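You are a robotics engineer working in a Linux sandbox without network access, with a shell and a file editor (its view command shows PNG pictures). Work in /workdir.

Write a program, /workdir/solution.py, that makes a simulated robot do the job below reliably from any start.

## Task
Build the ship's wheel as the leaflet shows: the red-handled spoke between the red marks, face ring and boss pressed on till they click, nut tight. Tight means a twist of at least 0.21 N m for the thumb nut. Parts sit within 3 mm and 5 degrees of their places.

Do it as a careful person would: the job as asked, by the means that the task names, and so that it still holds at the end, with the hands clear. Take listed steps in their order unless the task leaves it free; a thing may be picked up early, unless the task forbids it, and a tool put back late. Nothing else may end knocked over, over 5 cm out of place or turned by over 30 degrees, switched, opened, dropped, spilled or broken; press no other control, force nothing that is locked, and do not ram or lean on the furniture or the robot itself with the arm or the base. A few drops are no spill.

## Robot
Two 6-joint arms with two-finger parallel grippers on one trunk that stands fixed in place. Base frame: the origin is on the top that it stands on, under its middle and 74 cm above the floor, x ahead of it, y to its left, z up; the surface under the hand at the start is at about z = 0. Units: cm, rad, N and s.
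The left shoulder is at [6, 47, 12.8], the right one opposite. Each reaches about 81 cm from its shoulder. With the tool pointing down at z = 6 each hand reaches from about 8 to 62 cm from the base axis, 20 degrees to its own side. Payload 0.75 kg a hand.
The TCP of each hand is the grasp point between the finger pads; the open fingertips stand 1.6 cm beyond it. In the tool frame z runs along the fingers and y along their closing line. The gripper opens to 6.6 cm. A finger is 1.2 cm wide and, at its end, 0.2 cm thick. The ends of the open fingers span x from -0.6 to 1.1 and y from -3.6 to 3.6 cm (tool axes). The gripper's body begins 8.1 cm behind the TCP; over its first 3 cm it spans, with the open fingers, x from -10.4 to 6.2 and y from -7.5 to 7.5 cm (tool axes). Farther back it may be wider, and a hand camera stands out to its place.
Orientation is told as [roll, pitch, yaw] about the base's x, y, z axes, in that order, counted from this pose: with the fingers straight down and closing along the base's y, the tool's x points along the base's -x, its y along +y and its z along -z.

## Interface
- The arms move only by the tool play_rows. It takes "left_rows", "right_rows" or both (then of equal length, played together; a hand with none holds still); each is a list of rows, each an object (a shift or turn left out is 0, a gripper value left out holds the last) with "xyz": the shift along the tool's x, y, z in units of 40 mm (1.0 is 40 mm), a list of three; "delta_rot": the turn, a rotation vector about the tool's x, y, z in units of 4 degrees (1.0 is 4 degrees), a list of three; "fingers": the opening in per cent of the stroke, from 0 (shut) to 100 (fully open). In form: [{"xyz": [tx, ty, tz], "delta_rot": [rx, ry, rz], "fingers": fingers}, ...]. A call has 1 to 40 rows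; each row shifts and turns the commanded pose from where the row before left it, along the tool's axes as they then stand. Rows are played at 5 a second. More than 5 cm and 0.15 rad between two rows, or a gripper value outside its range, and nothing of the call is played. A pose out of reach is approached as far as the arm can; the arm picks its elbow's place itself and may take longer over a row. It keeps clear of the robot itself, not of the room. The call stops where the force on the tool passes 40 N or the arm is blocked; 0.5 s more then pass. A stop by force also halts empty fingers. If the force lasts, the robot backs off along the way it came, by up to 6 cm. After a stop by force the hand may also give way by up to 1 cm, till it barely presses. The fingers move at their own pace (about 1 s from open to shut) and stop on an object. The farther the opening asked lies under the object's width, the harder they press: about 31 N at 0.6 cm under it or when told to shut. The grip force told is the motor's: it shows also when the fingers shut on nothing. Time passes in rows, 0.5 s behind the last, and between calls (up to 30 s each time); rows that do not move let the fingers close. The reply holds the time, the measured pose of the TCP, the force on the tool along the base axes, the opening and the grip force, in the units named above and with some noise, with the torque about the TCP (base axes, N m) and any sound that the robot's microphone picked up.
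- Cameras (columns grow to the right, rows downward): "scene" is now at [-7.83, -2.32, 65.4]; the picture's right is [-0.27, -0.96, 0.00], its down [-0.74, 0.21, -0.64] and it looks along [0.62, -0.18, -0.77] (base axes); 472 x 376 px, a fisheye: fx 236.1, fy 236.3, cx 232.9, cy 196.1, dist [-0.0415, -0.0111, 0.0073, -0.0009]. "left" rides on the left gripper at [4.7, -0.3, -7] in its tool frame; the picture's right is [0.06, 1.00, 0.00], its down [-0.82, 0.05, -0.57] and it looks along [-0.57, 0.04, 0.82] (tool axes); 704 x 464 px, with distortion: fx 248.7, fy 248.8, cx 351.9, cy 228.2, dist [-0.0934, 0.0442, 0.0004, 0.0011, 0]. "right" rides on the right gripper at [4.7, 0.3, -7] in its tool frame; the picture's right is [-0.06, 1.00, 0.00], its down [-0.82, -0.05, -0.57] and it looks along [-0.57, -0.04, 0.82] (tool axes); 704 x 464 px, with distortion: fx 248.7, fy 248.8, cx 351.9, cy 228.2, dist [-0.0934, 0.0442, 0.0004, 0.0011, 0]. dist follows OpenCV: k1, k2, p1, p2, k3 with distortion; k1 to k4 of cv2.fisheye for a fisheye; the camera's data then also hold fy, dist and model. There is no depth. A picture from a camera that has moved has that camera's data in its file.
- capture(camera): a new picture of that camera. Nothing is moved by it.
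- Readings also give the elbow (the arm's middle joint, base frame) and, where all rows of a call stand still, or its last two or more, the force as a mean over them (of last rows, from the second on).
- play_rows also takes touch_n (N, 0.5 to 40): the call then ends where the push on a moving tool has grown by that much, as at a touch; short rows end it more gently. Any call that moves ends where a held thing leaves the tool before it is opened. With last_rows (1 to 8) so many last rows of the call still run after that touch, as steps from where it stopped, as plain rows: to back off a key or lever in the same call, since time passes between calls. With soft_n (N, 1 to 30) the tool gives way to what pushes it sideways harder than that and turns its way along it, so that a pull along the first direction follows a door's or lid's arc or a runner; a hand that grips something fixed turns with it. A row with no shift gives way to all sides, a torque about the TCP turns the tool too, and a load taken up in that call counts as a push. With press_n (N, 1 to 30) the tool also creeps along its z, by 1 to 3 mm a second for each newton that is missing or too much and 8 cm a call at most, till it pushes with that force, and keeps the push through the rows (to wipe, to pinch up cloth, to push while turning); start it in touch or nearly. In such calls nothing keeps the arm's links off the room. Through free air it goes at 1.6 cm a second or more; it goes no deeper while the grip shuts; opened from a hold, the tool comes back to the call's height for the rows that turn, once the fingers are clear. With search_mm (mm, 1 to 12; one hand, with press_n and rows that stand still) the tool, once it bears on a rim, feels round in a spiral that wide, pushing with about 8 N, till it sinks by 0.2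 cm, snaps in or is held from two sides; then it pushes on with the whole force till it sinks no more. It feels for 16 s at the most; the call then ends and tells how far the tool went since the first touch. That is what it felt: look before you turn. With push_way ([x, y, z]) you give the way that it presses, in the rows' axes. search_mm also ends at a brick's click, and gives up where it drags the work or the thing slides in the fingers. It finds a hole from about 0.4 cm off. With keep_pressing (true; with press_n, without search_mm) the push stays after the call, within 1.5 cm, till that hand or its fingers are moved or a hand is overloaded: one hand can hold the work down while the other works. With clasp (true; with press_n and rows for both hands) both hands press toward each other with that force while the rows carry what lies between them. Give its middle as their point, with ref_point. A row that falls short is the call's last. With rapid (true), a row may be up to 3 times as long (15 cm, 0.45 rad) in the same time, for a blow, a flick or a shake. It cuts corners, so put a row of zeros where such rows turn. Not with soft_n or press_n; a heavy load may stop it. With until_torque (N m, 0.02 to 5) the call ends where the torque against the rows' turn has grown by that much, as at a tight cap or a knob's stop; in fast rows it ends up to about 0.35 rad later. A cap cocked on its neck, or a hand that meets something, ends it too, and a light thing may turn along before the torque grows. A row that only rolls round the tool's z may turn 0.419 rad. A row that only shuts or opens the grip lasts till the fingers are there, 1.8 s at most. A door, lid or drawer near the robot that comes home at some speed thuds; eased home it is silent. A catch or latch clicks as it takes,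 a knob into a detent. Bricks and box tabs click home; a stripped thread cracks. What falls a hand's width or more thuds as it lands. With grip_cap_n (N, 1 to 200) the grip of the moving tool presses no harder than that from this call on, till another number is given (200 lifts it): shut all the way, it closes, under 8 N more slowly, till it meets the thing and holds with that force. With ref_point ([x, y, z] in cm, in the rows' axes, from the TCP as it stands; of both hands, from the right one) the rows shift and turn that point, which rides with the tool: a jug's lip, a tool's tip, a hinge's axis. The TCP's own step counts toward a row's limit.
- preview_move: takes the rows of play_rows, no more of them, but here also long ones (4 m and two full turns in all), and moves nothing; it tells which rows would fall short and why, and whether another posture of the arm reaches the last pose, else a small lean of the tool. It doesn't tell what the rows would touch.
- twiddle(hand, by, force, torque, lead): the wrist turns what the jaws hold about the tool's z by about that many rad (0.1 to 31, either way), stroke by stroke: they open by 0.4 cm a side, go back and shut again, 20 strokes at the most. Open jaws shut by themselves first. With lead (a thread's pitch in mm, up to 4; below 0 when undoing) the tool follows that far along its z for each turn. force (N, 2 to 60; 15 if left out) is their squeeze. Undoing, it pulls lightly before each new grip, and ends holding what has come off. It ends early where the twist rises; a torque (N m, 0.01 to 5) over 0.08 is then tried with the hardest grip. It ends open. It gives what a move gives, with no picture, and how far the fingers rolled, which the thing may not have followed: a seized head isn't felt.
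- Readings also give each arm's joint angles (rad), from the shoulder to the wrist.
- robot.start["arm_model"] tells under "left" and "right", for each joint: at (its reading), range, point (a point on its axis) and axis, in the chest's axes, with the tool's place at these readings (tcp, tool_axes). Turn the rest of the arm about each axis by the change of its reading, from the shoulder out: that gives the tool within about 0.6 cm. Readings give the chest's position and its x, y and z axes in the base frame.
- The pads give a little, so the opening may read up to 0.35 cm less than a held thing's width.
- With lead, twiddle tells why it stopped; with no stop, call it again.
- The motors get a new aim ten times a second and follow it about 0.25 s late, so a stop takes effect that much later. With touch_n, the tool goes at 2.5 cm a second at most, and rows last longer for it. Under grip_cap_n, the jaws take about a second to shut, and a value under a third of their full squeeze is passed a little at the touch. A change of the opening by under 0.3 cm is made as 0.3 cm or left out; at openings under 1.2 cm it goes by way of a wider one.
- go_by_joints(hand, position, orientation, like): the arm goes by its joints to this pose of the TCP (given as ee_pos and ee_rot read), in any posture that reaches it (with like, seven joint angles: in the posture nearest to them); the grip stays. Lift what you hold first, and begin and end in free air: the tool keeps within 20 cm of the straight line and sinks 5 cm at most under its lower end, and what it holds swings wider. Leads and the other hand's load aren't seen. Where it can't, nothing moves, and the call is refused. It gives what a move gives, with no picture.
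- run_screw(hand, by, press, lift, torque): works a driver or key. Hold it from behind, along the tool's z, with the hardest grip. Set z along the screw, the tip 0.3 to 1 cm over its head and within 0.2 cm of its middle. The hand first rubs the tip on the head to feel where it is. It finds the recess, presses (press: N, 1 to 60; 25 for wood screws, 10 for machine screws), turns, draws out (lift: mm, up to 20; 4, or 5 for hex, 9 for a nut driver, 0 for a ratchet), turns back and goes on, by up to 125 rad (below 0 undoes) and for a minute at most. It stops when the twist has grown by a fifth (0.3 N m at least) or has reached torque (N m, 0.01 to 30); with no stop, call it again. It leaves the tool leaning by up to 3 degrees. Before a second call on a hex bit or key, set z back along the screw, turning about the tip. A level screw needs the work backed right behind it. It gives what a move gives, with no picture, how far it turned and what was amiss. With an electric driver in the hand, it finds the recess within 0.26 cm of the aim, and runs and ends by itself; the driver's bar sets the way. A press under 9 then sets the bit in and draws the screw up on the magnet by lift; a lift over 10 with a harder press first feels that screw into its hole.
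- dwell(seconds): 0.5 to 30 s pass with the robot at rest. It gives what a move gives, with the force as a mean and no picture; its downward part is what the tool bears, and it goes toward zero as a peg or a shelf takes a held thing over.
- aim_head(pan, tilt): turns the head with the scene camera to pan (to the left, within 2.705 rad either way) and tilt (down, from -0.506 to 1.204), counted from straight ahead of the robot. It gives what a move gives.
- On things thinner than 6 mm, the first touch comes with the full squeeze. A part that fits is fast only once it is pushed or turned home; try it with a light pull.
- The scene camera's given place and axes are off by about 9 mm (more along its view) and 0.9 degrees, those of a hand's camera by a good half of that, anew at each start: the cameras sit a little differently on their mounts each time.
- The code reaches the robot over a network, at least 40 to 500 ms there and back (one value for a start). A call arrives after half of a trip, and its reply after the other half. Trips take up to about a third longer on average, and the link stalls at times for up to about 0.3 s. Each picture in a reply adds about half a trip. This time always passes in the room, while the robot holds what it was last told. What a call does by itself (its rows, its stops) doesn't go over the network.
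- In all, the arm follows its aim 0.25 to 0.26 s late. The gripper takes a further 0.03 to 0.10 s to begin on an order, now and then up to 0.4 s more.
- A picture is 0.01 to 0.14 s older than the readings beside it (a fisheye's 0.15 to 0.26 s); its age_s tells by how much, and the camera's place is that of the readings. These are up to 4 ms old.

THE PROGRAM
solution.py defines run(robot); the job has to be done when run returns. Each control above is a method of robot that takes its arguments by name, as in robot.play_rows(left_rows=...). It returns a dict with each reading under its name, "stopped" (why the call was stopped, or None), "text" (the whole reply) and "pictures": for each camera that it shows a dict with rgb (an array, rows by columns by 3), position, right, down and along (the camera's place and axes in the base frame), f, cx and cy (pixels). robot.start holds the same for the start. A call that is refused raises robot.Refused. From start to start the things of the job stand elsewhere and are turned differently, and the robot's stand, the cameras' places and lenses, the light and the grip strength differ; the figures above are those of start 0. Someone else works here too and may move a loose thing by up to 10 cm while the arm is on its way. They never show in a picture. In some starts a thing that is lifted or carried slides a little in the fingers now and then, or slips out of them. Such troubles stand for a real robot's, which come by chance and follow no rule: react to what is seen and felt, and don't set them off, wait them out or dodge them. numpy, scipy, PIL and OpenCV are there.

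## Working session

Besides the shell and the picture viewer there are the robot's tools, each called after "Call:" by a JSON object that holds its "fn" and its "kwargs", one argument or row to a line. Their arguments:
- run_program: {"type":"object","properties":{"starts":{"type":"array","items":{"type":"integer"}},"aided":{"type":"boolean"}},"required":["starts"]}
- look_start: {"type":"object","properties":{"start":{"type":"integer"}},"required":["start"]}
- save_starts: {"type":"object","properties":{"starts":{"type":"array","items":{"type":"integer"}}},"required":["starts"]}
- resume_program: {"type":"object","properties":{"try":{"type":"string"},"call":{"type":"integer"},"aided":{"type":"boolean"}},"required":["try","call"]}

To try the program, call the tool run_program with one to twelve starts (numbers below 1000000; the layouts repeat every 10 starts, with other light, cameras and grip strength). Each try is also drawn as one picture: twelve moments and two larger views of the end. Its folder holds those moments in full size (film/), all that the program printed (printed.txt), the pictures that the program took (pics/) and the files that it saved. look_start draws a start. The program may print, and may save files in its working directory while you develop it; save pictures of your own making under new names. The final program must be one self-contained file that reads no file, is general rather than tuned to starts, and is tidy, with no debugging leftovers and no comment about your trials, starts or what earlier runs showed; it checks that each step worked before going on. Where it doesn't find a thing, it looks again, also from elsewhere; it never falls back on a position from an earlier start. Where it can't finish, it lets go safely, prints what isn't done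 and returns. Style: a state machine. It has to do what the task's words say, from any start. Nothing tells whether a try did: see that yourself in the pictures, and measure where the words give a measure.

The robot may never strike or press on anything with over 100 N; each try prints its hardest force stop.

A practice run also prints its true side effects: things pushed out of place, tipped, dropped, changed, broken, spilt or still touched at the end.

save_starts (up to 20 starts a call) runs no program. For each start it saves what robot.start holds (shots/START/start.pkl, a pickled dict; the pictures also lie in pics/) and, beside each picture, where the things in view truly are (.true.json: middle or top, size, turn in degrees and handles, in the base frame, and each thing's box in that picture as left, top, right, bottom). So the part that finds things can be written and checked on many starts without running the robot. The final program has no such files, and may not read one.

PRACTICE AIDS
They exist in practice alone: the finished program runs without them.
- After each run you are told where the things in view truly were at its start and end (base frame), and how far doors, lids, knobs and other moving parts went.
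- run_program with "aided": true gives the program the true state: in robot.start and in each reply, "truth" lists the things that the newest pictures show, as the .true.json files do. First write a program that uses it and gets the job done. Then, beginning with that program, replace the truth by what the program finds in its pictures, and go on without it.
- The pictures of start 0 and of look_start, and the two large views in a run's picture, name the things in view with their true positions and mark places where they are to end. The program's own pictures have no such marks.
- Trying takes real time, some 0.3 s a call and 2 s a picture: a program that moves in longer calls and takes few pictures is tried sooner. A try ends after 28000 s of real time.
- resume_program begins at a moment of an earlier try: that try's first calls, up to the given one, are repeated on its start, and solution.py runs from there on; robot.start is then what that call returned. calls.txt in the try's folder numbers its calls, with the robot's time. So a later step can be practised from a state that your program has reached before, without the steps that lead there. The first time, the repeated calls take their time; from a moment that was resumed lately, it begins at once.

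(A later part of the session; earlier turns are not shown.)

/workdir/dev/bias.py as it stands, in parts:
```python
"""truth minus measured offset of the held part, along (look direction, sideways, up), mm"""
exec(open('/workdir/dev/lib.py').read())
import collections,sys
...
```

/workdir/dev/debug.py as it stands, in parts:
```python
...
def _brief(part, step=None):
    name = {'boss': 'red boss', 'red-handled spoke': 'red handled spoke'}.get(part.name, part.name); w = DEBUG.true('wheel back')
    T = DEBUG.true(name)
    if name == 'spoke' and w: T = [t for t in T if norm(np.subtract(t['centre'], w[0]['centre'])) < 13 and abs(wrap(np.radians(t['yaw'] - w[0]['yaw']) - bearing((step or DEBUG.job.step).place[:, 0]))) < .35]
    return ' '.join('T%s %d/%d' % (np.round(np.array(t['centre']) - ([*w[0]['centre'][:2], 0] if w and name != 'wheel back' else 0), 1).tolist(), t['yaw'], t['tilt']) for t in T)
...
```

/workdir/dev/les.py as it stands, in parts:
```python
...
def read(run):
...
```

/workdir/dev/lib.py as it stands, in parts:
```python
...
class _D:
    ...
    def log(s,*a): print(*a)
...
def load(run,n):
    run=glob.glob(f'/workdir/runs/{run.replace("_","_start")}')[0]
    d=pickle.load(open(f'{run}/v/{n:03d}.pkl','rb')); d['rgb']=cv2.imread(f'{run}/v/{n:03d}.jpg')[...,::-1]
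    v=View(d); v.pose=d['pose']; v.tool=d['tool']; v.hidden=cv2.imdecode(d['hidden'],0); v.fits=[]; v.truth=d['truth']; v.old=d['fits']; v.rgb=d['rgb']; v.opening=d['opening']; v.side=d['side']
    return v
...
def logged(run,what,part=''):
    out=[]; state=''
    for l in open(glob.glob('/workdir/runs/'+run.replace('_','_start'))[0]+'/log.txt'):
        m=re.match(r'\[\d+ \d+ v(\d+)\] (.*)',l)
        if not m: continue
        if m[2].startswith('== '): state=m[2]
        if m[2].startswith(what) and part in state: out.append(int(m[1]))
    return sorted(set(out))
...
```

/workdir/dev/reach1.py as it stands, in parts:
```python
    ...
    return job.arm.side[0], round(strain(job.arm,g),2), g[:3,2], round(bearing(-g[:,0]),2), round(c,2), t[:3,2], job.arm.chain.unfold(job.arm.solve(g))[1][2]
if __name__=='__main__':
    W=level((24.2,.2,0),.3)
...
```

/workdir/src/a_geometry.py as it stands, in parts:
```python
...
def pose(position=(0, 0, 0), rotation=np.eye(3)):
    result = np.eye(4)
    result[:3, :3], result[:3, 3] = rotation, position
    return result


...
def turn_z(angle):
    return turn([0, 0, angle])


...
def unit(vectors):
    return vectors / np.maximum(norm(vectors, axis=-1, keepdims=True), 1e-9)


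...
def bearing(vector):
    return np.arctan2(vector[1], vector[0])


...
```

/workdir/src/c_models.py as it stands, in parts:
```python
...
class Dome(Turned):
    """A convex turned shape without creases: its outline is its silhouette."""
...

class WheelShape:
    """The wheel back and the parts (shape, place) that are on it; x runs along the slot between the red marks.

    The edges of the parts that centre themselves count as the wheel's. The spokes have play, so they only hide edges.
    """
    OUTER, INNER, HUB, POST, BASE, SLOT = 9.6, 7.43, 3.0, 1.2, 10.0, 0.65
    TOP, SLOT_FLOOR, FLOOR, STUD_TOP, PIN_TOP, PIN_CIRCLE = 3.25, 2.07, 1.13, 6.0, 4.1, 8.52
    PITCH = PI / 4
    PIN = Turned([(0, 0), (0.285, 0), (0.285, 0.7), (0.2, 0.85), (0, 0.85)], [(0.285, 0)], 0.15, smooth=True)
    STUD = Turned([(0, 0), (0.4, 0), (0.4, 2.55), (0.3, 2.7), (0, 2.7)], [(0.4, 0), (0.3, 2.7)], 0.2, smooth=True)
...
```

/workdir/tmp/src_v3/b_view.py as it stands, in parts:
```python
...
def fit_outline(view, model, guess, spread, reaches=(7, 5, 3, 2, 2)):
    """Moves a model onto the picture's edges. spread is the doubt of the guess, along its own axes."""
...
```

```bash
cat /tmp/bash_jobs.1000/d93eb91218ce/stdout | cut -c1-220 | head -90; cat /tmp/bash_jobs.1000/d93eb91218ce/stderr
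```

```text
ring
  18  inf/ 0.0  inf/ 0.0  inf/ 0.0  inf/ 0.0  inf/ 0.0  inf/ 0.0  inf/ 0.0  inf/ 0.0
  14  0.2/ 0.0  0.4/ 0.0  1.3/ 0.0  0.6/ 0.0  inf/ 0.0  inf/ 0.0  inf/ 0.0  inf/ 0.0
  10  0.0/ 0.0  0.0/ 0.0  0.0/ 0.0  0.0/ 0.0  0.0/ 0.0  0.4/ 0.0  inf/ 0.0  inf/ 0.0
   6  0.0/ 0.0  0.0/ 0.0  0.0/ 0.0  0.0/ 0.0  0.0/ 0.0  0.0/ 0.0  0.1/ 0.0  0.6/ 0.0
   2  0.0/ 0.0  0.0/ 0.0  0.0/ 0.0  0.0/ 0.0  0.0/ 0.0  0.0/ 0.0  0.0/ 0.0  0.0/ 0.0
  -2  0.0/ 0.0  0.0/ 0.0  0.0/ 0.0  0.0/ 0.0  0.0/ 0.0  0.0/ 0.0  0.0/ 0.0  0.0/ 0.0
  -6  0.0/ 0.0  0.0/ 0.0  0.0/ 0.0  0.0/ 0.0  0.0/ 0.0  0.0/ 0.0  0.0/ 0.0  0.0/ 0.5
 -10  0.0/ 0.0  0.0/ 0.0  0.0/ 0.2  0.0/ 0.0  0.0/ 0.0  0.0/ 0.2  0.0/ inf  0.0/ inf
plate
  18  1.4/ 0.0  inf/ 0.0  inf/ 0.0  inf/ 0.0  inf/ 0.0  inf/ 0.0  inf/ 0.1  inf/ 0.3
  14  0.8/ 0.0  0.8/ 0.0  0.8/ 0.0  1.0/ 0.0  1.4/ 0.0  inf/ 0.0  inf/ 0.1  inf/ 0.3
  10  1.1/ 0.1  0.4/ 0.0  0.4/ 0.0  0.7/ 0.0  0.8/ 0.0  1.0/ 0.0  inf/ 0.1  inf/ 0.3
   6  0.6/ 0.5  0.0/ 0.0  0.0/ 0.0  0.4/ 0.0  0.4/ 0.0  0.8/ 0.0  0.8/ 0.1  1.5/ 0.5
   2  0.8/ 0.8  0.0/ 0.0  0.0/ 0.0  0.0/ 0.0  0.0/ 0.0  0.4/ 0.0  0.6/ 0.4  0.9/ 0.6
  -2  0.8/ 0.8  0.0/ 0.0  0.0/ 0.0  0.0/ 0.0  0.0/ 0.0  0.0/ 0.4  0.4/ 0.6  0.6/ 0.9
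  -6  0.5/ 0.5  0.0/ 0.0  0.0/ 0.0  0.0/ 0.4  0.0/ 0.4  0.0/ 0.8  0.1/ 0.8  0.5/ 1.4
 -10  0.0/ 1.1  0.0/ 0.4  0.0/ 0.4  0.0/ 0.7  0.0/ 0.8  0.0/ 1.0  0.1/ inf  0.3/ inf
boss
  18  inf/ 0.0  inf/ 0.0  inf/ 0.0  inf/ 0.0  inf/ 0.0  inf/ 0.0  inf/ 0.1  inf/ 0.3
  14  0.8/ 0.0  0.8/ 0.0  0.9/ 0.0  1.2/ 0.0  inf/ 0.0  inf/ 0.0  inf/ 0.1  inf/ 0.3
  10  1.3/ 0.1  0.4/ 0.0  0.5/ 0.0  0.8/ 0.0  0.8/ 0.0  1.2/ 0.0  inf/ 0.1  inf/ 0.3
   6  0.8/ 0.5  0.0/ 0.0  0.2/ 0.0  0.4/ 0.0  0.4/ 0.0  0.8/ 0.0  0.9/ 0.1  inf/ 0.6
   2  0.8/ 0.8  0.0/ 0.0  0.0/ 0.0  0.0/ 0.0  0.1/ 0.0  0.4/ 0.0  0.8/ 0.4  0.9/ 0.8
  -2  0.8/ 0.8  0.0/ 0.0  0.0/ 0.0  0.0/ 0.0  0.0/ 0.1  0.0/ 0.4  0.4/ 0.8  0.8/ 0.9
  -6  0.5/ 0.7  0.0/ 0.0  0.0/ 0.2  0.0/ 0.4  0.0/ 0.4  0.0/ 0.8  0.1/ 1.0  0.6/ inf
 -10  0.0/ 1.3  0.0/ 0.4  0.0/ 0.5  0.0/ 0.8  0.0/ 0.8  0.0/ 1.1  0.1/ inf  0.3/ inf
[17 24 v3] calibration right [-0.    -0.052 -0.055  1.673 -0.66   0.099] [-0.    -0.     0.     0.     0.     0.    24.909  8.363  3.116] [0. 0. 0. 0. 0. 0.]
[17 24 v3] sighting right 0.906 0.0 [24.909  8.363  0.   ]
[22 32 v4] calibration right [-0.    -0.251  0.216  1.527 -1.157  1.408] [-0.005 -0.007 -0.006 -0.001  0.     0.    25.082  8.38   3.09 ] [0.007 0.017 0.05  0.002 0.001 0.001]
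[22 32 v4] sighting right 0.867 0.055 [25.079  8.39  -0.049]
[27 39 v5] calibration right [18.214 -0.387  0.415  1.837 -1.215  0.729] [ 0.019 -0.034 -0.016 -0.001 -0.001 -0.001  6.577 11.566  3.423] [3.457 0.043 0.063 0.003 0.002 0.007]
[27 39 v5] sighting right 0.869 7.291 [-0.707 11.609 -0.015]
[35 52 v6] calibration right [19.406 -0.046 -0.195  1.659 -0.943  1.413] [ 0.014 -0.005  0.051 -0.002  0.    -0.     1.831 11.708 -2.845] [3.695 0.027 0.062 0.002 0.002 0.009]
[35 52 v6] sighting right 0.884 3.756 [-1.81  11.745  0.063]
[42 62 v7] calibration right [19.584 -0.116 -0.078  1.6   -1.004  1.673] [ 0.025 -0.011  0.032 -0.002  0.001  0.    -1.935 11.68  -2.841] [3.613 0.032 0.059 0.001 0.001 0.01 ]
[42 62 v7] sighting right 0.865 7.337 [-1.993 11.68  -0.04 ]
[42 62 v7] !! TROUBLE the sightings of the wheel don't agree
[43 62 v7]    truth [([18.2, 10.8, 3.1], 87.0, 0), ([30.3, 31.1, 2.3], -90.0, 90)]
[43 62 v7] == recover red-handled spoke 12 right
[46 68 v7] == find_wheel red-handled spoke 12 right
[55 79 v7] == calibrate red-handled spoke 12 right
[64 93 v10] calibration right [ 0.    -0.158 -0.116  1.69  -0.563  0.158] [ 0.     0.    -0.001  0.     0.     0.    17.906 10.918  3.137] [0. 0. 0. 0. 0. 0.]
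[64 93 v10] sighting right 0.899 0.001 [17.907 10.917 -0.001]
[69 101 v11] calibration right [-0.    -0.112 -0.063  1.545 -1.118  1.496] [ 0.009  0.002 -0.01  -0.002  0.001  0.    18.153 11.073  3.11 ] [0.01  0.    0.019 0.001 0.001 0.001]
[69 101 v11] sighting right 0.873 0.024 [18.167 11.071  0.016]
[75 109 v12] calibration right [-0.    -0.067 -0.104  1.596 -1.13   1.42 ] [ 0.006  0.    -0.013 -0.002  0.     0.    18.129 11.09   3.112] [0.015 0.009 0.025 0.001 0.001 0.001]
[75 109 v12] sighting right 0.888 0.035 [18.117 11.076  0.028]
284:[589 729 v81] == survey face ring 4 left
294:[599 745 v82] == find_part face ring 4 left
299:[627 774 v86] == plan_grasp face ring 4 right
302:[628 774 v86] == recover face ring 4 right
303:[628 774 v86] == find_part face ring 4 right
305:[634 782 v87] == plan_grasp face ring 4 right
308:[635 782 v87] == recover face ring 4 right
309:[635 782 v87] == find_part face ring 4 right
311:[641 790 v88] == plan_grasp face ring 4 right
314:[642 790 v88] == recover face ring 4 right
315:[642 790 v88] == find_part face ring 4 right
317:[648 798 v89] == plan_grasp face ring 4 right
320:[649 798 v89] == recover face ring 4 right
321:[649 798 v89] == find_part face ring 4 right
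323:[655 805 v90] == plan_grasp face ring 4 right
326:[656 805 v90] == recover face ring 4 right
327:[656 805 v90] == find_part face ring 4 right
329:[662 812 v91] == plan_grasp face ring 4 right
332:[663 812 v91] == recover face ring 4 right
333:[663 812 v91] == find_part face ring 4 right
335:[669 819 v92] == plan_grasp face ring 4 right
338:[670 819 v92] == recover face ring 4 right
339:[670 819 v92] == find_part face ring 4 right
341:[676 826 v93] == plan_grasp face ring 4 right
344:[677 826 v93] == recover face ring 4 right
345:[677 826 v93] == find_part face ring 4 right
347:[683 834 v94] == plan_grasp face ring 4 right
350:[684 834 v94] == recover face ring 4 right
351:[684 834 v94] == find_part face ring 4 right
353:[690 841 v95] == plan_grasp face ring 4 right

real	12m39.985s
user	12m39.433s
sys	0m0.300s
```

```bash
cd /workdir && sed -n 286,300p src/f_job.py; sed -n 284,310p runs/025_start44/log.txt | cut -c1-260; grep -n "calibration\|sighting\|== " runs/025_start44/log.txt | sed -n 18,60p | cut -c1-220
```

```text
            for turned in (lying @ level((0, 0, 0), angle) for angle in self.step.turns):
                for grasp, cost in self.step.grasps:
                    start = turned @ grasp
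                    cost += strain(arm, start) + 4 * abs(start[2, 1])
                    cost += 0.7 * sum(norm(axes - start[:3, :3]) < 0.8 for axes in self.tries_at(lying))
                    if np.isfinite(cost):
                        options.append((cost + self.best_place(arm, grasp, start, known)[0], turned, grasp))
            cost, turned, grasp = min(options, key=lambda option: option[0], default=(np.inf, None, None))
            if np.isfinite(cost):
                self.use(arm)
                self.lying, self.grasp, self.plans = turned, grasp, self.plans + 1
                if DEBUG: DEBUG.log("grasp", arm.side, cost, (turned @ grasp)[:3, 2], tilt(lying))  #DBG
                return self.approach
        raise PartLost("it is out of reach")

[589 729 v81] == survey face ring 4 left
[599 745 v82] wheel 0.856 598 [-0.2 -0.2 -0.  -0.2  0.2 -0.1] T[18.2, 10.8, 3.1] 87/0
[599 745 v82] in place? red-handled spoke 0.788 189 [ 0.1 -0.8 -2.4  0.   0.   0. ] T[-7.8, 0.5, 2.6] 87/90
[599 745 v82] in place? spoke 0.9 239 [-0.8 -0.8  0.6  0.   1.7  0.3] T[-5.8, -5.2, 2.6] 132/90
[599 745 v82] in place? spoke 0.824 238 [-1.1 -0.7  2.6  0.   2.1  0.2] T[-0.4, -7.9, 2.6] 177/90
[599 745 v82] in place? spoke 0.84 144 [-1.1  0.3  0.4  0.   1.  -1.4] T[5.3, -5.8, 2.6] -138/90
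[599 745 v82] in place? spoke 0.785 237 [ 1.6  0.6 -3.4  0.   1.3 -0.1] T[7.9, -0.3, 2.6] -93/90
[599 745 v82] in place? spoke 0.858 226 [-0.3  0.5 -0.1 -0.   1.7 -0.1] T[5.8, 5.3, 2.6] -48/90
[599 745 v82] in place? spoke 0.794 238 [ 1.  -0.5 -2.5  0.   1.1  0.5] T[0.4, 7.9, 2.6] -2/90
[599 745 v82] in place? spoke 0.798 238 [ 0.8 -0.6 -2.2 -0.   0.9  0.1] T[-5.2, 5.9, 2.6] 42/90
[599 745 v82] == find_part face ring 4 left
[609 756 v83] found []
[615 762 v84] found []
[621 768 v85] found []
[627 774 v86] found [(0.83, [32.3, -21.0, 1.7])]
[627 774 v86] == plan_grasp face ring 4 right
[627 774 v86] !! TROUBLE it is out of reach
[628 774 v86]    truth [([18.2, 10.8, 3.1], 87.0, 0), ([32.1, -21.4, 2.2], -82.0, 0)]
[628 774 v86] == recover face ring 4 right
[628 774 v86] == find_part face ring 4 right
[634 782 v87] found [(0.69, [32.3, -20.9, 1.6]), (0.69, [32.3, -20.9, 1.6])]
[634 782 v87] == plan_grasp face ring 4 right
[634 782 v87] !! TROUBLE it is out of reach
[635 782 v87]    truth [([18.2, 10.8, 3.1], 87.0, 0), ([32.1, -21.4, 2.2], -82.0, 0)]
[635 782 v87] == recover face ring 4 right
[635 782 v87] == find_part face ring 4 right
[641 790 v88] found [(0.67, [32.4, -21.0, 1.7]), (0.68, [32.4, -21.0, 1.7])]
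19:[64 93 v10] sighting right 0.899 0.001 [17.907 10.917 -0.001]
20:[69 101 v11] calibration right [-0.    -0.112 -0.063  1.545 -1.118  1.496] [ 0.009  0.002 -0.01  -0.002  0.001  0.    18.153 11.073  3.11 ] [0.01  0.    0.019 0.001 0.001 0.001]
21:[69 101 v11] sighting right 0.873 0.024 [18.167 11.071  0.016]
22:[75 109 v12] calibration right [-0.    -0.067 -0.104  1.596 -1.13   1.42 ] [ 0.006  0.    -0.013 -0.002  0.     0.    18.129 11.09   3.112] [0.015 0.009 0.025 0.001 0.001 0.001]
23:[75 109 v12] sighting right 0.888 0.035 [18.117 11.076  0.028]
24:[84 122 v13] calibration right [ 0.     0.085 -0.311  1.469 -1.036  1.793] [ 0.007 -0.008 -0.032 -0.002  0.001  0.    18.202 11.089  3.105] [0.017 0.01  0.05  0.002 0.001 0.001]
25:[84 122 v13] sighting right 0.811 0.073 [18.217 11.092  0.071]
26:[92 132 v14] calibration right [-0.     0.073 -0.294  1.526 -1.02   1.752] [ 0.016 -0.009 -0.046 -0.002  0.    -0.    18.163 11.076  3.106] [0.02  0.009 0.05  0.001 0.001 0.001]
27:[92 132 v14] sighting right 0.897 0.096 [18.148 11.071 -0.036]
28:[92 132 v14] == calibrate red-handled spoke 12 right
29:[107 155 v17] sighting left 0.0 0 [43.293  7.52   0.   ]
30:[112 162 v18] sighting left 0.0 0 [43.293  7.52   0.   ]
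31:[118 170 v19] sighting left 0.0 0 [43.293  7.52   0.   ]
32:[127 185 v20] sighting left 0.194 0 [43.293  7.52   0.   ]
33:[135 195 v21] sighting left 0.151 0 [43.293  7.52   0.   ]
34:[135 195 v21] !! TROUBLE the sightings of the wheel don't agree
36:[136 195 v21] == recover red-handled spoke 12 left
37:[139 199 v21] == find_wheel red-handled spoke 12 left
38:[148 209 v21] == calibrate red-handled spoke 12 left
39:[157 221 v24] calibration left [-0.     0.084  0.032 -2.783 -1.554 -0.077] [-0.    -0.     0.004 -0.    -0.    -0.    19.174 11.266  3.081] [0. 0. 0. 0. 0. 0.]
40:[157 221 v24] sighting left 0.867 0.002 [19.173 11.266  0.002]
41:[162 229 v25] calibration left [-0.     0.14   0.045 -2.532 -1.784  0.325] [-0.    -0.002 -0.008 -0.002  0.     0.    19.113 11.102  3.091] [0.002 0.004 0.016 0.002 0.002 0.002]
42:[162 229 v25] sighting left 0.873 0.018 [19.116 11.103  0.015]
43:[168 237 v26] calibration left [ 0.     0.086  0.169 -2.407 -1.858  1.142] [ 0.001  0.002 -0.016 -0.003 -0.001 -0.001 19.056 11.101  3.106] [0.013 0.016 0.014 0.001 0.002 0.002]
44:[168 237 v26] sighting left 0.94 0.027 [19.079 11.114  0.012]
45:[177 253 v27] calibration left [-0.     0.012  0.346 -2.497 -1.98   0.943] [ 0.016 -0.008 -0.033 -0.003 -0.    -0.001 19.109 11.155  3.102] [0.031 0.014 0.059 0.001 0.002 0.002]
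46:[177 253 v27] sighting left 0.87 0.114 [19.16  11.141  0.099]
47:[185 263 v28] calibration left [ 0.001  0.028  0.341 -2.551 -1.993  0.854] [ 0.018 -0.015 -0.042 -0.003 -0.001 -0.001 19.131 11.165  3.101] [0.023 0.015 0.052 0.001 0.002 0.001]
48:[185 263 v28] sighting left 0.911 0.101 [19.127 11.187  0.008]
49:[185 263 v28] == find_part red-handled spoke 12 left
51:[191 272 v29] == plan_grasp red-handled spoke 12 left
53:[191 272 v29] == approach red-handled spoke 12 left
56:[201 285 v31] == grip red-handled spoke 12 left
58:[211 295 v31] == carry red-handled spoke 12 left
59:[218 309 v31] == line_up red-handled spoke 12 left
68:[223 313 v33] == lower red-handled spoke 12 left
73:[227 316 v34] == release red-handled spoke 12 left
74:[232 322 v34] == check red-handled spoke 12 left
77:[233 322 v35] == fasten red-handled spoke 12 left
78:[233 322 v35] == find_part spoke 11 left
80:[242 337 v36] == plan_grasp spoke 11 left
82:[242 337 v36] == approach spoke 11 left
84:[249 353 v37] == grip spoke 11 left
```

```bash
cd /workdir && for r in 20 38 39 41 43; do echo "--- $r"; n=$(grep -n "== find_part boss" runs/025_start$r/log.txt | head -1 | cut -d: -f1); tail -n +$n runs/025_start$r/log.txt | grep -v "wheel \|   >>" | head -34 | cut -c1-170; done
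```

```text
--- 20
[847 1117 v112] == find_part boss 1 right
[853 1126 v113] found [(1.0, [25.6, -49.0, 0.0])]
[853 1126 v113] == plan_grasp boss 1 right
[853 1126 v113] grasp right 0.041 [-0.  0. -1.] 0.0
[853 1126 v113] == approach boss 1 right
[860 1138 v114] lying 1.0 64 [ 25.794 -48.463   0.625] [ 4.7  3.4  5.9 -0.  -0.  -0. ]
[863 1141 v115] lying 1.0 64 [ 25.783 -48.531   0.583] [-0.4 -0.5 -0.4  0.  -0.  -0. ]
[863 1141 v115] == grip boss 1 right
[872 1151 v115] gripped 2.48 [ 0.3  0.  -0.1 -0.2 -0.1  0.1]
[875 1154 v115] == carry boss 1 right
[882 1164 v115] == line_up boss 1 right
[883 1164 v116]   slid? 0.762 0.919 [-1.9 -0.   4.7 -0.   0.   0. ]
[883 1164 v116] held 0.762 42 [ 1.2 -0.  -0.1 -0.2 -0.1  0.1]
[883 1164 v116]   off [-1.4  0.1 49.  -0.1 -0.1  0. ] T[0.0, 0.0, 11.6] -149/0
[887 1168 v117]   slid? 0.61 0.667 [-1.   0.1  2.7  0.  -0.   0. ]
[887 1168 v117] held 0.61 41 [ 0.7 -0.1 -0.  -0.2 -0.1  0.1]
[887 1168 v117]   off [ 0.4  1.6 11.2  0.4 -0.3  0. ] T[0.0, -0.2, 7.9] -149/0
[890 1171 v118]   slid? 0.585 0.615 [ -7.2   0.7 -11.1  -0.    0.    0. ]
[890 1171 v118] held 0.615 52 [ -6.5   0.5 -11.1  -0.2  -0.1   0.1]
[890 1171 v118]   off [ 6.1 -0.7  4.4 -0.   0.1  0. ] T[0.0, 0.0, 8.4] -149/0
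[893 1173 v119]   slid? 0.192 0.803 [-4.3  1.5 -6.1 -0.  -0.  -0. ]
[893 1173 v119] held 0.803 61 [-11.    2.  -17.2  -0.2  -0.1   0.1]
[893 1173 v119]   off [ 5.1 -0.4  3.8  0.  -0.4  0. ] T[0.4, 0.4, 8.9] -149/0
[896 1176 v120]   slid? 0.164 0.797 [-4.5  0.2 -6.8 -0.  -0.  -0. ]
[896 1176 v120] held 0.797 64 [-15.5   2.2 -24.1  -0.2  -0.1   0.1]
[896 1176 v120]   off [ 4.7 -0.4  4.4  0.1 -0.   0. ] T[0.7, 0.8, 9.6] -149/0
[899 1179 v121]   slid? 0.141 1.0 [-4.7  0.5 -6.5  0.  -0.   0. ]
[899 1179 v121] held 1.0 64 [-19.9   2.6 -30.5  -0.2  -0.1   0.1]
[899 1179 v121]   off [ 4.1 -0.4  5.3 -0.   0.1  0. ] T[1.0, 1.2, 10.3] -149/0
[902 1181 v122]   slid? 0.203 0.859 [-4.8  0.8 -5.3  0.  -0.   0. ]
[902 1181 v122] held 0.859 64 [-23.6   3.4 -35.8  -0.2  -0.1   0.1]
[902 1181 v122]   off [ 3.7 -0.3  6.7 -0.1  0.   0. ] T[1.2, 1.5, 11.0] -149/0
[905 1184 v123]   slid? 0.406 0.891 [-0.   0.1 -4.7 -0.  -0.  -0. ]
[905 1184 v123] held 0.891 64 [-26.2   3.4 -40.5  -0.2  -0.1   0.1]
--- 38
[857 1116 v116] == find_part boss 1 left
[870 1131 v117] found [(1.0, [26.7, -47.4, 0.1]), (1.0, [26.7, -47.4, 0.2])]
[870 1131 v117] == plan_grasp boss 1 right
[870 1131 v117] grasp right 0.435 [ 0.199  0.    -0.98 ] 0.0
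[870 1131 v117] == approach boss 1 right
[877 1143 v118] lying 1.0 64 [ 26.857 -46.982   0.479] [ 1.8  4.6  3.5 -0.  -0.  -0. ]
[880 1145 v119] lying 1.0 64 [ 26.876 -47.024   0.457] [ 0.2 -0.4 -0.2 -0.  -0.   0. ]
[880 1145 v119] == grip boss 1 right
[889 1155 v119] gripped 2.48 [ 0.3  0.  -0.1 -0.   0.1  0.2]
[892 1158 v119] == carry boss 1 right
[899 1169 v119] == line_up boss 1 right
[900 1169 v120]   slid? 0.644 1.0 [-1.2  0.1  1.7 -0.   0.   0. ]
[900 1169 v120] held 1.0 44 [-0.2  0.1  1.6 -0.   0.1  0.2]
[900 1169 v120]   off [-1.   0.5 50.9  0.1 -0.   0. ] T[-0.2, -0.1, 11.6] -117/0
[904 1173 v121]   slid? 0.795 0.804 [-6.8  0.4 -1.1 -0.   0.  -0. ]
[904 1173 v121] held 0.795 44 [-0.2  0.1  1.6 -0.   0.1  0.2]
[904 1173 v121]   off [-0.2  0.1 10.6 -0.1  0.5  0. ] T[-0.1, -0.1, 7.6] -118/1
[904 1173 v121] == lower boss 1 right
[908 1176 v122]   slid? 0.75 0.884 [-7.2  0.4  6.6 -0.  -0.  -0. ]
[908 1176 v122] held 0.884 43 [-7.4  0.6  8.2 -0.   0.1  0.2]
[908 1176 v122]   off [-6.7  0.6  8.1  0.1 -0.1  0. ] T[-0.1, 0.0, 6.7] -118/0
[910 1179 v123]   slid? 0.773 0.786 [-0.5  0.   0.9  0.   0.  -0. ]
[910 1179 v123] held 0.773 44 [-6.3  0.6  8.2 -0.   0.1  0.2]
[910 1179 v123]   off [-5.6  0.5  5.8  0.1 -0.2  0. ] T[0.0, 0.0, 6.4] -118/0
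[910 1179 v123] !! TROUBLE it has caught on something
[911 1179 v123]    truth [([32.4, 2.7, 3.1], -35.0, 0), ([32.4, 2.7, 6.4], -118.0, 0)]
[911 1179 v123] == recover boss 1 right
[912 1181 v123] == carry boss 1 right
[919 1189 v123] == line_up boss 1 right
[920 1189 v124]   slid? 0.333 0.5 [ 3.2 -0.3 -4.3  0.   0.  -0. ]
[920 1189 v124] held 0.333 42 [-6.   0.6  8.2 -0.   0.1  0.2]
[920 1189 v124] !! TROUBLE it can't be made out in the fingers
[921 1189 v124]    truth [([32.4, 2.7, 3.1], -35.0, 0), ([32.7, 3.1, 10.8], -118.0, 0)]
[921 1189 v124] == recover boss 1 right
--- 39
[866 1013 v115] == find_part boss 1 right
[872 1021 v116] found [(1.0, [24.7, -48.0, 0.4])]
[872 1021 v116] == plan_grasp boss 1 right
[872 1021 v116] grasp right 0.037 [ 0. -0. -1.] 0.0
[872 1021 v116] == approach boss 1 right
[879 1032 v117] lying 1.0 64 [ 24.765 -47.684   0.661] [ 2.   2.   2.2  0.  -0.  -0. ]
[882 1034 v118] lying 1.0 64 [ 24.763 -47.657   0.645] [ 0.1  0.2 -0.2 -0.  -0.   0. ]
[882 1034 v118] == grip boss 1 right
[891 1042 v118] gripped 2.44 [-0.3  0.  -0.3  0.2  0.3  0. ]
[894 1045 v118] == carry boss 1 right
[901 1054 v118] == line_up boss 1 right
[902 1054 v119]   slid? 0.7 1.0 [-1.   0.   2.5 -0.   0.  -0. ]
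[902 1054 v119] held 1.0 40 [-1.   0.1  2.1  0.2  0.3  0. ]
[902 1054 v119]   off [-0.3  1.  51.9  0.2 -0.2  0. ] T[-0.1, -0.1, 11.5] -55/0
[906 1057 v120] held 1.0 40 [-1.1  0.   2.1  0.2  0.3  0. ]
[906 1057 v120]   off [-1.6 -0.5 12.2  0.3  0.3  0. ] T[0.1, -0.1, 7.5] -55/1
[909 1059 v121] held 1.0 40 [-1.1  0.   2.2  0.2  0.3  0. ]
[909 1059 v121]   off [ 0.4  0.2 11.9  0.1  0.1  0. ] T[-0.1, 0.0, 7.5] -55/1
[909 1059 v121] == lower boss 1 right
[913 1062 v122] held 0.975 40 [-1.1  0.   2.2  0.2  0.3  0. ]
[913 1062 v122]   off [-0.6 -0.1  0.8 -0.2  0.2  0. ] T[0.0, 0.0, 6.4] -56/1
[913 1062 v122] == press_held_boss boss 1 right
[914 1064 v122] press 6 False [(array([25.066,  0.238,  7.479]), [-2.4, -4.4, 7.8])]
[915 1066 v122] press 11 True [(array([25.016,  0.238,  7.369]), [-1.3, -5.2, 12.6])]
[916 1068 v122] press 16 True [(array([25.016,  0.227,  7.358]), [2.8, 7.0, 20.7])]
[917 1070 v122] == release boss 1 right
[922 1075 v122] == check boss 1 right
[923 1075 v123] in place? boss 0.922 64 [-0.2 -0.  -0.5 -0.   0.  -0. ] T[0.0, 0.0, 6.3] -55/0
[923 1075 v123] == fasten boss 1 right
[923 1075 v123] == finish boss 1 right
--- 41
[835 1063 v109] == find_part boss 1 right
[841 1071 v110] found [(1.0, [29.3, -45.6, -0.2])]
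[841 1071 v110] == plan_grasp boss 1 right
[841 1071 v110] grasp right 0.034 [ 0. -0. -1.] 0.0
[841 1071 v110] == approach boss 1 right
[848 1082 v111] lying 1.0 64 [ 29.545 -45.168   0.555] [ 3.9  2.2  7.1 -0.  -0.  -0. ]
[851 1085 v112] lying 1.0 64 [ 29.527 -45.194   0.506] [-0.3 -0.1 -0.5 -0.  -0.  -0. ]
[851 1085 v112] == grip boss 1 right
[859 1093 v112] gripped 2.46 [-0.5  0.  -0.5  0.3  0.3  0.2]
[861 1095 v112] == carry boss 1 right
[868 1105 v112] == line_up boss 1 right
[869 1105 v113]   slid? 0.81 0.949 [-1.6  0.1  4.4 -0.   0.  -0. ]
[869 1105 v113] held 0.81 42 [ 0.1 -0.  -0.4  0.3  0.3  0.2]
[869 1105 v113]   off [-1.  -0.9 48.9 -0.3  0.   0. ] T[0.0, 0.0, 11.6] -15/0
[873 1109 v114]   slid? 0.69 0.333 [-8.8  1.5 -9.  -0.  -0.  -0. ]
[873 1109 v114] held 0.69 42 [-0.1 -0.1 -0.4  0.3  0.3  0.2]
[873 1109 v114]   off [-0.6  1.  11.4  0.3 -0.   0. ] T[-0.1, -0.2, 7.9] -15/1
[876 1111 v115]   slid? 0.667 0.36 [-11.1   1.7  -2.   -0.    0.   -0. ]
[876 1111 v115] held 0.667 42 [-0.1 -0.1 -0.4  0.3  0.3  0.2]
[876 1111 v115]   off [ 0.4  0.7 13.3  0.2 -0.   0. ] T[-0.2, -0.1, 8.1] -15/0
[876 1111 v115] == lower boss 1 right
[880 1114 v116]   slid? 0.667 0.392 [ 0.7 -2.7 -5.9  0.  -0.   0. ]
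[880 1114 v116] held 0.667 42 [-0.1 -0.1 -0.4  0.3  0.3  0.2]
[880 1114 v116]   off [-0.5 -0.3 -0.3  0.1 -0.   0. ] T[-0.1, 0.0, 6.7] -15/0
[880 1114 v116] == press_held_boss boss 1 right
[881 1117 v116] press 6 False [(array([25.42 ,  1.341,  7.31 ]), [-2.2, -5.7, 2.7])]
[882 1120 v116] press 11 True [(array([25.429,  1.411,  7.202]), [-1.8, -5.0, 10.3])]
[883 1122 v116] press 16 True [(array([25.429,  1.401,  7.202]), [1.1, 2.7, 21.4])]
[884 1124 v116] == release boss 1 right
[889 1128 v116] == check boss 1 right
[890 1128 v117] in place? boss 1.0 64 [ 0.1 -0.3 -2.   0.  -0.   0. ] T[0.0, 0.0, 6.3] -15/0
[890 1128 v117] == fasten boss 1 right
[890 1128 v117] == finish boss 1 right
--- 43
[859 1025 v113] == find_part boss 1 right
[865 1038 v114] found [(1.0, [26.2, -46.1, 0.1])]
[865 1038 v114] == plan_grasp boss 1 right
[865 1038 v114] grasp right 0.034 [-0. -0. -1.] 0.0
[865 1038 v114] == approach boss 1 right
[872 1048 v115] lying 1.0 64 [ 26.6   -45.859   0.599] [ 4.4  0.5  5.2 -0.  -0.  -0. ]
[875 1051 v116] lying 1.0 64 [ 26.56  -45.877   0.604] [-0.4  0.   0.1 -0.  -0.  -0. ]
[875 1051 v116] == grip boss 1 right
[883 1058 v116] gripped 2.48 [-0.4  0.  -0.  -0.   0.3  0. ]
[886 1061 v116] == carry boss 1 right
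[893 1070 v116] == line_up boss 1 right
[894 1070 v117]   slid? 0.714 1.0 [-1.4  0.3  4.   0.  -0.  -0. ]
[894 1070 v117] held 1.0 42 [-1.5  0.2  4.  -0.   0.3  0. ]
[894 1070 v117]   off [ 2.4 -0.5 53.4 -0.2  0.3  0. ] T[-0.1, -0.2, 11.6] -75/1
[898 1074 v118] held 1.0 42 [-1.6  0.2  4.  -0.   0.3  0. ]
[898 1074 v118]   off [-0.1  0.3 11.9  0.3 -0.1  0. ] T[0.1, 0.0, 7.4] -75/0
[898 1074 v118] == lower boss 1 right
[902 1076 v119] held 0.976 42 [-1.5  0.2  4.  -0.   0.3  0. ]
[902 1076 v119]   off [ 0.1 -0.2  1.2  0.  -0.1  0. ] T[0.0, 0.0, 6.4] -75/0
[902 1076 v119] == press_held_boss boss 1 right
[903 1079 v119] press 6 True [(array([24.677, -0.394,  7.29 ]), [-3.1, -6.1, 6.0])]
[904 1081 v119] press 11 True [(array([24.687, -0.384,  7.28 ]), [1.2, 2.2, 18.6])]
[905 1083 v119] == release boss 1 right
[910 1087 v119] == check boss 1 right
[911 1087 v120] in place? boss 0.969 64 [-0.3 -0.1 -1.5  0.  -0.   0. ] T[0.0, 0.0, 6.3] -76/0
[911 1087 v120] == fasten boss 1 right
[911 1087 v120] == finish boss 1 right
```

```bash
cd /workdir && cat dev/lib.py; cat dev/show.py; grep -h "^\[.*\] lying" runs/02[345]_*/log.txt | awk '{print}' | head -0; for r in runs/02[345]_*; do awk '/== approach/{p=$6" "$7} /\] lying/{l=$0} /== grip (boss|thumb|hub)/{printf "%s ", substr(l, index(l,"lying")+6, 36)} END{print ""}' $r/log.txt | cut -c1-200; done
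```

```text
import glob, pickle, time
text=''.join(open(f).read() for f in sorted(glob.glob('/workdir/src/*.py')))
exec(compile(text,'src','exec'))
np.set_printoptions(precision=2, suppress=True, linewidth=200)
class _D:
    def fit(s, view, frame, points, found, name):
        if hasattr(view,'fits'): view.fits.append((name, frame, view.project(carry(frame, points)), found))
    def log(s,*a): print(*a)
DEBUG=_D()
def load(run,n):
    run=glob.glob(f'/workdir/runs/{run.replace("_","_start")}')[0]
    d=pickle.load(open(f'{run}/v/{n:03d}.pkl','rb')); d['rgb']=cv2.imread(f'{run}/v/{n:03d}.jpg')[...,::-1]
    v=View(d); v.pose=d['pose']; v.tool=d['tool']; v.hidden=cv2.imdecode(d['hidden'],0); v.fits=[]; v.truth=d['truth']; v.old=d['fits']; v.rgb=d['rgb']; v.opening=d['opening']; v.side=d['side']
    return v
def draw(v, items, S=1, crop=None):
    im=cv2.resize(np.ascontiguousarray(v.rgb[...,::-1]),None,fx=S,fy=S,interpolation=cv2.INTER_CUBIC)
    for shape,frame in items:
        o=shape.outline(carry(inv(frame),v.eye))
        for p in v.project(carry(frame,o[:,:3])): cv2.circle(im,tuple((((p+.5)*S-.5)*16).astype(int)),10,(0,255,0),-1,cv2.LINE_AA,4)
    if crop is not None:
        x,y,h=(np.array(crop)*S).astype(int); im=np.pad(im,((h,h),(h,h),(0,0)))[y:y+2*h,x:x+2*h]
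    return im
def tile(ims,c):
    H=max(i.shape[0] for i in ims); W=max(i.shape[1] for i in ims); M=np.zeros(((len(ims)+c-1)//c*H,c*W,3),np.uint8)
    for k,i in enumerate(ims): M[k//c*H:k//c*H+i.shape[0],k%c*W:k%c*W+i.shape[1]]=i
    cv2.imwrite('/workdir/tmp/m.png',M)
def true_spokes(v):
    return [(t['name'],level(np.array(t['centre'])-2.55*heading(np.radians(t['yaw']+90)),np.radians(t['yaw']+90))) for t in v.truth if 'spoke' in t['name']]
import re
def logged(run,what,part=''):
    out=[]; state=''
    for l in open(glob.glob('/workdir/runs/'+run.replace('_','_start'))[0]+'/log.txt'):
        m=re.match(r'\[\d+ \d+ v(\d+)\] (.*)',l)
        if not m: continue
        if m[2].startswith('== '): state=m[2]
        if m[2].startswith(what) and part in state: out.append(int(m[1]))
    return sorted(set(out))
class Plot:
    C=dict(r=(0,0,255),m=(255,0,255),b=(255,0,0),g=(0,160,0),k=(0,0,0),c=(200,200,0),y=(0,170,255))
    def __init__(s,title,xr,yr,step=.1,W=440):
        s.im=np.full((W,W,3),255,np.uint8); s.xr,s.yr,s.W=xr,yr,W
        for x in np.arange(np.ceil(xr[0]/step)*step,xr[1],step): cv2.line(s.im,s.p(x,yr[0]),s.p(x,yr[1]),(220,220,220)); cv2.putText(s.im,'%.1f'%x,(s.p(x,0)[0]-8,W-3),0,.33,0)
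        for y in np.arange(np.ceil(yr[0]/step)*step,yr[1],step): cv2.line(s.im,s.p(xr[0],y),s.p(xr[1],y),(220,220,220)); cv2.putText(s.im,'%.1f'%y,(0,s.p(0,y)[1]),0,.33,0)
        cv2.putText(s.im,title,(40,14),0,.5,0)
    def p(s,x,y): return int((x-s.xr[0])/(s.xr[1]-s.xr[0])*s.W), int(s.W-(y-s.yr[0])/(s.yr[1]-s.yr[0])*s.W)
    def plot(s,x,y,mk='o',color='k',ms=3):
        if np.isfinite(x+y): cv2.circle(s.im,s.p(x,y),2,s.C[color],-1) if mk=='o' else cv2.drawMarker(s.im,s.p(x,y),s.C[color],{'s':3,'^':5,'x':1}[mk],6)
"""show.py RUN N [N ...] [-s scale] [-c cols] [-p]: views with their last fits"""
import sys, pickle, cv2, numpy as np, glob
a=sys.argv[1:]; opt={'-s':'1','-c':'2','-f':'3'}
for k in list(opt):
    if k in a: i=a.index(k); opt[k]=a[i+1]; del a[i:i+2]
run=glob.glob(f'/workdir/runs/{a[0]}*')[0] if '_' not in a[0] else glob.glob(f'/workdir/runs/{a[0].replace("_","_start")}')[0]
S=float(opt['-s']); ims=[]
for n in a[1:]:
    im=cv2.imread(f'{run}/v/{int(n):03d}.jpg'); d=pickle.load(open(f'{run}/v/{int(n):03d}.pkl','rb'))
    im=cv2.resize((255*(im/255.)**.8).astype(np.uint8),None,fx=S,fy=S,interpolation=cv2.INTER_CUBIC if S>1 else cv2.INTER_AREA)
    best={}
    for name,fr,uv,found in d['fits']:
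        key=(name,)+tuple(np.round(fr[:2,3]/2.5))
        if key not in best or found.mean()>=best[key][1].mean()-.03: best[key]=(uv,found)
    for uv,found in sorted(best.values(),key=lambda b:-b[1].mean())[:int(opt['-f'])]:
        for p,f in zip(uv.astype(float),found): cv2.circle(im,tuple((((p+.5)*S-.5)*16).astype(int)),10,(0,255,0) if f else (255,0,255),-1,cv2.LINE_AA,4)
    cv2.putText(im,n,(3,14),0,.5,(255,0,255),1); ims.append(im)
c=int(opt['-c']); H=max(i.shape[0] for i in ims); W=max(i.shape[1] for i in ims); M=np.zeros(((len(ims)+c-1)//c*H,c*W,3),np.uint8)
for k,i in enumerate(ims): M[k//c*H:k//c*H+i.shape[0],k%c*W:k%c*W+i.shape[1]]=i
cv2.imwrite('/workdir/tmp/m.png',M)
0.749 295 [ 29.165 -31.239   1.031]  0.803 142 [ 28.114 -43.125   1.018]  1.0 64 [ 25.728 -48.501   0.814] [ 0 
0.855 297 [ 31.252 -33.116   0.828]  0.887 142 [ 36.525 -48.327   0.845]  1.0 64 [ 26.991 -47.016   0.724] [-0 
0.726 274 [ 20.213 -49.226   0.879]  0.894 142 [ 35.344 -46.334   0.779]  1.0 64 [ 26.408 -45.949   0.539] [-0 
0.753 295 [ 29.168 -31.243   1.05 ]  0.839 143 [ 34.503 -46.448   1.095]  1.0 64 [ 25.708 -48.487   0.793] [ 0 
0.846 292 [ 29.927 -28.972   1.033]  0.922 141 [ 38.298 -42.771   0.993]  1.0 64 [ 29.614 -45.054   0.883] [ 1 
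0.886 297 [ 32.417 -20.998   1.046]  0.958 142 [ 40.144 -38.586   0.988]  1.0 64 [ 32.589 -38.381   0.913] [ 1 
0.919 284 [ 40.924 -17.34    0.709]  0.852 142 [ 34.741 -44.533   0.812]  1.0 64 [ 25.779 -45.21    0.801] [ 1 
0.756 295 [ 30.862 -31.935   0.913]  0.895 143 [ 34.042 -47.815   0.779]  1.0 64 [ 25.098 -46.996   0.718] [ 0 
0.689 293 [ 24.563 -44.961   0.869]  0.754 142 [ 40.585 -42.705   0.778]  1.0 64 [ 33.09  -41.458   0.523] [-0 
0.803 295 [ 29.227 -31.287   1.013]  0.846 143 [ 34.566 -46.476   1.019]  1.0 64 [ 25.783 -48.531   0.583] [-0 1.0 64 [ 28.879 -47.133   0.664] [ 1 
0.79 295 [ 31.181 -33.235   0.803] [ 0.937 142 [ 36.367 -48.363   0.659]  1.0 64 [ 26.876 -47.024   0.457] [ 0 1.0 64 [ 27.91  -47.074   0.555] [ 1 
0.848 297 [ 28.86  -32.089   0.874]  0.839 143 [ 33.671 -47.483   0.821]  1.0 64 [ 24.763 -47.657   0.645] [ 0 
0.769 295 [ 32.756 -29.198   0.942]  0.901 142 [ 36.898 -45.887   0.75 ]  1.0 64 [ 29.527 -45.194   0.506] [-0 
0.814 279 [ 20.367 -49.132   0.965]  0.93 142 [ 35.546 -46.238   0.81 ] [ 1.0 64 [ 26.56  -45.877   0.604] [-0 
```

```bash
cd /workdir && export OMP_NUM_THREADS=1 OPENBLAS_NUM_THREADS=1 && cat > dev/bossfit.py <<'E'
exec(open('/workdir/dev/lib.py').read())
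import os
cases=[]
for run in sorted(glob.glob('/workdir/runs/02[345]_*')):
    name=os.path.basename(run).replace('_start','_')
    L=open(run+'/log.txt').read()
    if 'grip boss' not in L: continue
    nutz=[float(re.search(r'lying \S+ \d+ \[\s*(\S+)\s+(\S+)\s+([^\]\s]+)',l)[3]) for l in L.split('== grip thumb nut')[0].splitlines() if '] lying' in l][-1]
    for kind,what in (('lying','lying'),('held','held'),('placed','in place? boss')):
        ns=logged(name,what,'boss')
        ns={'lying':ns[:2][-1:],'held':ns[:3],'placed':ns[-1:]}[kind]
        for n in ns:
            v=load(name,n)
            old=[f for f in v.old if f[0]=='Dome']
            wh=[f for f in v.old if f[0]=='WheelShape']
            T=[t for t in v.truth if t['name']=='red boss']; W=[t for t in v.truth if t['name']=='wheel back']
            if kind=='lying': g=max(old,key=lambda f:f[3].mean())[1].copy(); g[2,3]=nutz
            else:
                if not (T and W and wh): continue
                w=max(wh,key=lambda f:f[3].mean())[1]
                rel=np.array(T[0]['centre'])-[*W[0]['centre'][:2],0]; rel[2]=5.38 if kind=='placed' else rel[2]-6.3+5.38
                g=pose(w[:3,3]+w[:3,:3]@turn_z(-bearing(w[:,0]))@rel,w[:3,:3])
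            cases.append((name,n,kind,v,g))
base=np.array([(0, 0), (1.3, 0), (1.3, 0.92), (1.14, 1.26), (0.9, 1.51), (0.455, 1.665), (0, 1.715)])
def test(sec,verbose=False):
    sh=Dome(sec); out={}
    for name,n,kind,v,g in cases:
        f=fit_outline(v,sh,g,(1,1,1,.003,.003,.001))
        d=(f.pose-g)[:3,3]; look=unit((g[:3,3]-v.eye)*[1,1,0])
        out.setdefault(kind,[]).append((10*d[2],10*d@look,f.quality))
        if verbose and kind=='held': print(name,n,np.round(out[kind][-1],2),f.count)
    for k,x in out.items(): print('  ',k,len(x),np.median(x,0),np.std(x,0),end='')
    print()
if __name__=='__main__':
    test(base,True)
    for sr,shh in ((.99,.99),(.98,.98),(.98,1),(.975,1.03),(.985,.96),(.97,1)):
        print(sr,shh); test(base*[sr,shh])
E
python3 dev/bossfit.py; grep -h '"red boss"' -A8 shots/0/pics/*scene*.true.json | head -20
```

```text
023_20 256 [-0.08 -0.57  0.97] 37
023_20 257 [ 0.56 -0.18  0.97] 37
023_20 258 [ 0.61 -0.95  0.97] 37
023_28 136 [ 1.29 -1.2   0.84] 44
023_28 137 [ 0.73 -1.07  0.98] 43
023_28 138 [ 0.6  -0.89  0.98] 44
023_33 135 [ 0.51 -0.21  0.89] 36
023_33 136 [ 0.34 -1.02  0.89] 36
023_33 137 [ 0.01 -0.01  0.87] 38
024_20 226 [ 0.48 -0.34  0.97] 37
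024_20 227 [ 1.42 -1.23  0.97] 37
024_20 228 [-0.15 -1.31  0.95] 37
024_32 126 [0.25 0.05 0.9 ] 39
024_32 127 [-0.26  0.05  0.85] 39
024_32 128 [0.04 0.12 0.85] 40
024_34 151 [ 0.8  -0.83  0.98] 40
024_34 152 [ 2.09 -0.93  0.98] 40
024_34 153 [ 0.82 -0.8   0.98] 40
024_35 142 [ 0.02 -0.21  0.98] 42
024_35 143 [0.37 0.12 0.98] 42
024_35 144 [-0.24 -0.17  0.93] 42
024_36 155 [-0.36 -0.53  0.9 ] 40
024_36 156 [ 0.97 -0.12  0.92] 40
024_36 157 [1.06 0.26 0.88] 40
024_37 133 [ 0.93 -0.53  0.97] 38
024_37 134 [ 0.68 -0.59  0.92] 38
024_37 135 [ 0.65 -1.18  0.95] 38
025_20 116 [ 0.73 -0.43  0.92] 37
025_20 117 [ 0.61 -0.58  0.95] 37
025_20 118 [-0.14 -0.97  0.95] 37
025_38 120 [ 0.85 -0.64  0.91] 44
025_38 121 [ 0.43 -0.3   1.  ] 44
025_38 122 [ 0.4  -0.56  0.96] 45
025_39 119 [0.   0.24 1.  ] 40
025_39 120 [ 0.39 -0.    1.  ] 40
025_39 121 [0.04 0.42 0.98] 40
025_41 113 [ 0.3  -0.25  0.92] 40
025_41 114 [-0.15  0.16  0.9 ] 41
025_41 115 [-0.3  -0.08  0.9 ] 41
025_43 117 [ 0.44 -0.5   0.95] 42
025_43 118 [ 0.99 -0.68  0.98] 42
025_43 119 [ 0.08 -0.08  0.95] 42
   lying 14 [-2.66  0.47  1.  ] [1.09 0.23 0.03]   held 42 [ 0.43 -0.47  0.95] [0.51 0.46 0.04]   placed 14 [-1.66  0.25  0.94] [1.32 0.42 0.05]
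0.99 0.99
   lying 14 [-1.34  0.01  1.  ] [1.07 0.23 0.03]   held 42 [ 1.3  -0.94  0.95] [0.49 0.48 0.04]   placed 14 [-0.53 -0.23  0.96] [1.31 0.42 0.05]
0.98 0.98
   lying 14 [-0.   -0.47  1.  ] [1.06 0.24 0.02]   held 42 [ 2.13 -1.4   0.95] [0.62 0.54 0.05]   placed 14 [ 0.75 -0.73  0.96] [1.3  0.43 0.06]
0.98 1
   lying 14 [-0.38 -0.4   1.  ] [1.04 0.24 0.02]   held 42 [ 1.7  -1.23  0.95] [0.46 0.48 0.05]   placed 14 [ 0.33 -0.63  0.96] [1.29 0.41 0.05]
0.975 1.03
   lying 14 [-0.52 -0.52  1.  ] [1.03 0.24 0.02]   held 42 [ 1.21 -1.16  0.92] [0.45 0.45 0.05]   placed 14 [ 0.41 -0.72  0.95] [1.59 0.46 0.08]
0.985 0.96
   lying 14 [-0.22 -0.29  1.  ] [1.08 0.25 0.03]   held 42 [ 2.3  -1.38  0.95] [0.62 0.55 0.04]   placed 14 [ 0.59 -0.59  0.97] [1.32 0.44 0.06]
0.97 1
   lying 14 [ 0.72 -0.86  1.  ] [1.02 0.25 0.02]   held 42 [ 2.3  -1.63  0.95] [0.45 0.5  0.04]   placed 14 [ 1.44 -1.07  0.95] [1.3  0.43 0.05]
{"time_s": 0.0, "things": [{"name": "wheel back", "centre": [21.1, -0.9, 3.1], "size": [20.0, 20.0, 6.2], "yaw": 152.0, "tilt": 0, "foot_top_z": [0.0, 6.2], "box": [164, 237, 233, 303]}, {"name": "red handled spoke", "centre": [30.1, 30.9, 2.3], "size": [1.5, 1.5, 13.1], "yaw": -87.0, "tilt": 90, "foot_top_z": [1.5, 3.2], "box": [98, 243, 108, 279]}, {"name": "spoke", "centre": [30.3, 27.1, 2.3], "size": [1.5, 1.5, 13.1], "yaw": -87.0, "tilt": 90, "foot_top_z": [1.5, 3.2], "box": [108, 241, 116, 278]}, {"name": "spoke", "centre": [30.5, 23.3, 2.3], "size": [1.5, 1.5, 13.1], "yaw": -87.0, "tilt": 90, "foot_top_z": [1.5, 3.2], "box": [118, 238, 126, 275]}, {"name": "spoke", "centre": [29.2, 49.8, 2.3], "size": [1.5, 1.5, 13.1], "yaw": -87.0, "tilt": 90, "foot_top_z": [1.5, 3.2], "box": [53, 251, 68, 289]}, {"name": "spoke", "centre": [29.4, 46.0, 2.3], "size": [1.5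, 1.5, 13.1], "yaw": -87.0, "tilt": 90, "foot_top_z": [1.5, 3.2], "box": [61, 250, 75, 287]}, {"name": "spoke", "centre": [29.5, 42.3, 2.3], "size": [1.5, 1.5, 13.1], "yaw": -87.0, "tilt": 90, "foot_top_z": [1.5, 3.2], "box": [69, 248, 83, 285]}, {"name": "spoke", "centre": [29.7, 38.5, 2.3], "size": [1.5, 1.5, 13.1], "yaw": -87.0, "tilt": 90, "foot_top_z": [1.5, 3.2], "box": [79, 246, 91, 283]}, {"name": "spoke", "centre": [29.9, 34.7, 2.3], "size": [1.5, 1.5, 13.1], "yaw": -87.0, "tilt": 90, "foot_top_z": [1.5, 3.2], "box": [87, 244, 99, 281]}, {"name": "hub plate", "centre": [28.6, -31.7, 1.4], "size": [5.6, 5.3, 1.0], "yaw": -88.0, "tilt": 0, "foot_top_z": [0.9, 1.9], "box": [277, 217, 294, 232]}, {"name": "face ring", "centre": [27.1, -30.9, 2.2], "size": [18.8, 18.8, 1.2], "yaw": 16.0, "tilt": 0, "foot_top_z": [1.6, 2.8], "box": [256, 204, 314, 255]}, {"name": "thumb nut", "centre": [33.8, -47.0, 1.4], "size": [3.0, 3.0, 1.0], "yaw": -88.0, "tilt": 0, "foot_top_z": [0.9, 1.9], "box": [312, 199, 320, 207]}, {"name": "red boss", "centre": [24.9, -49.0, 1.8], "size": [2.6, 2.6, 1.7], "yaw": 179.0, "tilt": 0, "foot_top_z": [0.9, 2.6], "box": [328, 216, 336, 224]}, {"name": "leaflet", "centre": [55.0, -2.3, 13.3], "size": [42.0, 19.3, 26.5], "yaw": -91.0, "tilt": 0, "foot_top_z": [0.0, 26.5], "box": [119, 113, 245, 221]}, {"name": "wheel parts board", "centre": [28.8, -35.7, 0.8], "size": [31.0, 24.0, 1.6], "yaw": -88.0, "tilt": 0, "foot_top_z": [0.0, 1.6], "box": [241, 188, 348, 269]}, {"name": "wheel parts board", "centre": [29.3, 36.6, 1.3], "size": [31.0, 24.0, 2.5], "yaw": -87.0, "tilt": 0, "foot_top_z": [0.0, 2.5], "box": [46, 223, 140, 324]}]}
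```

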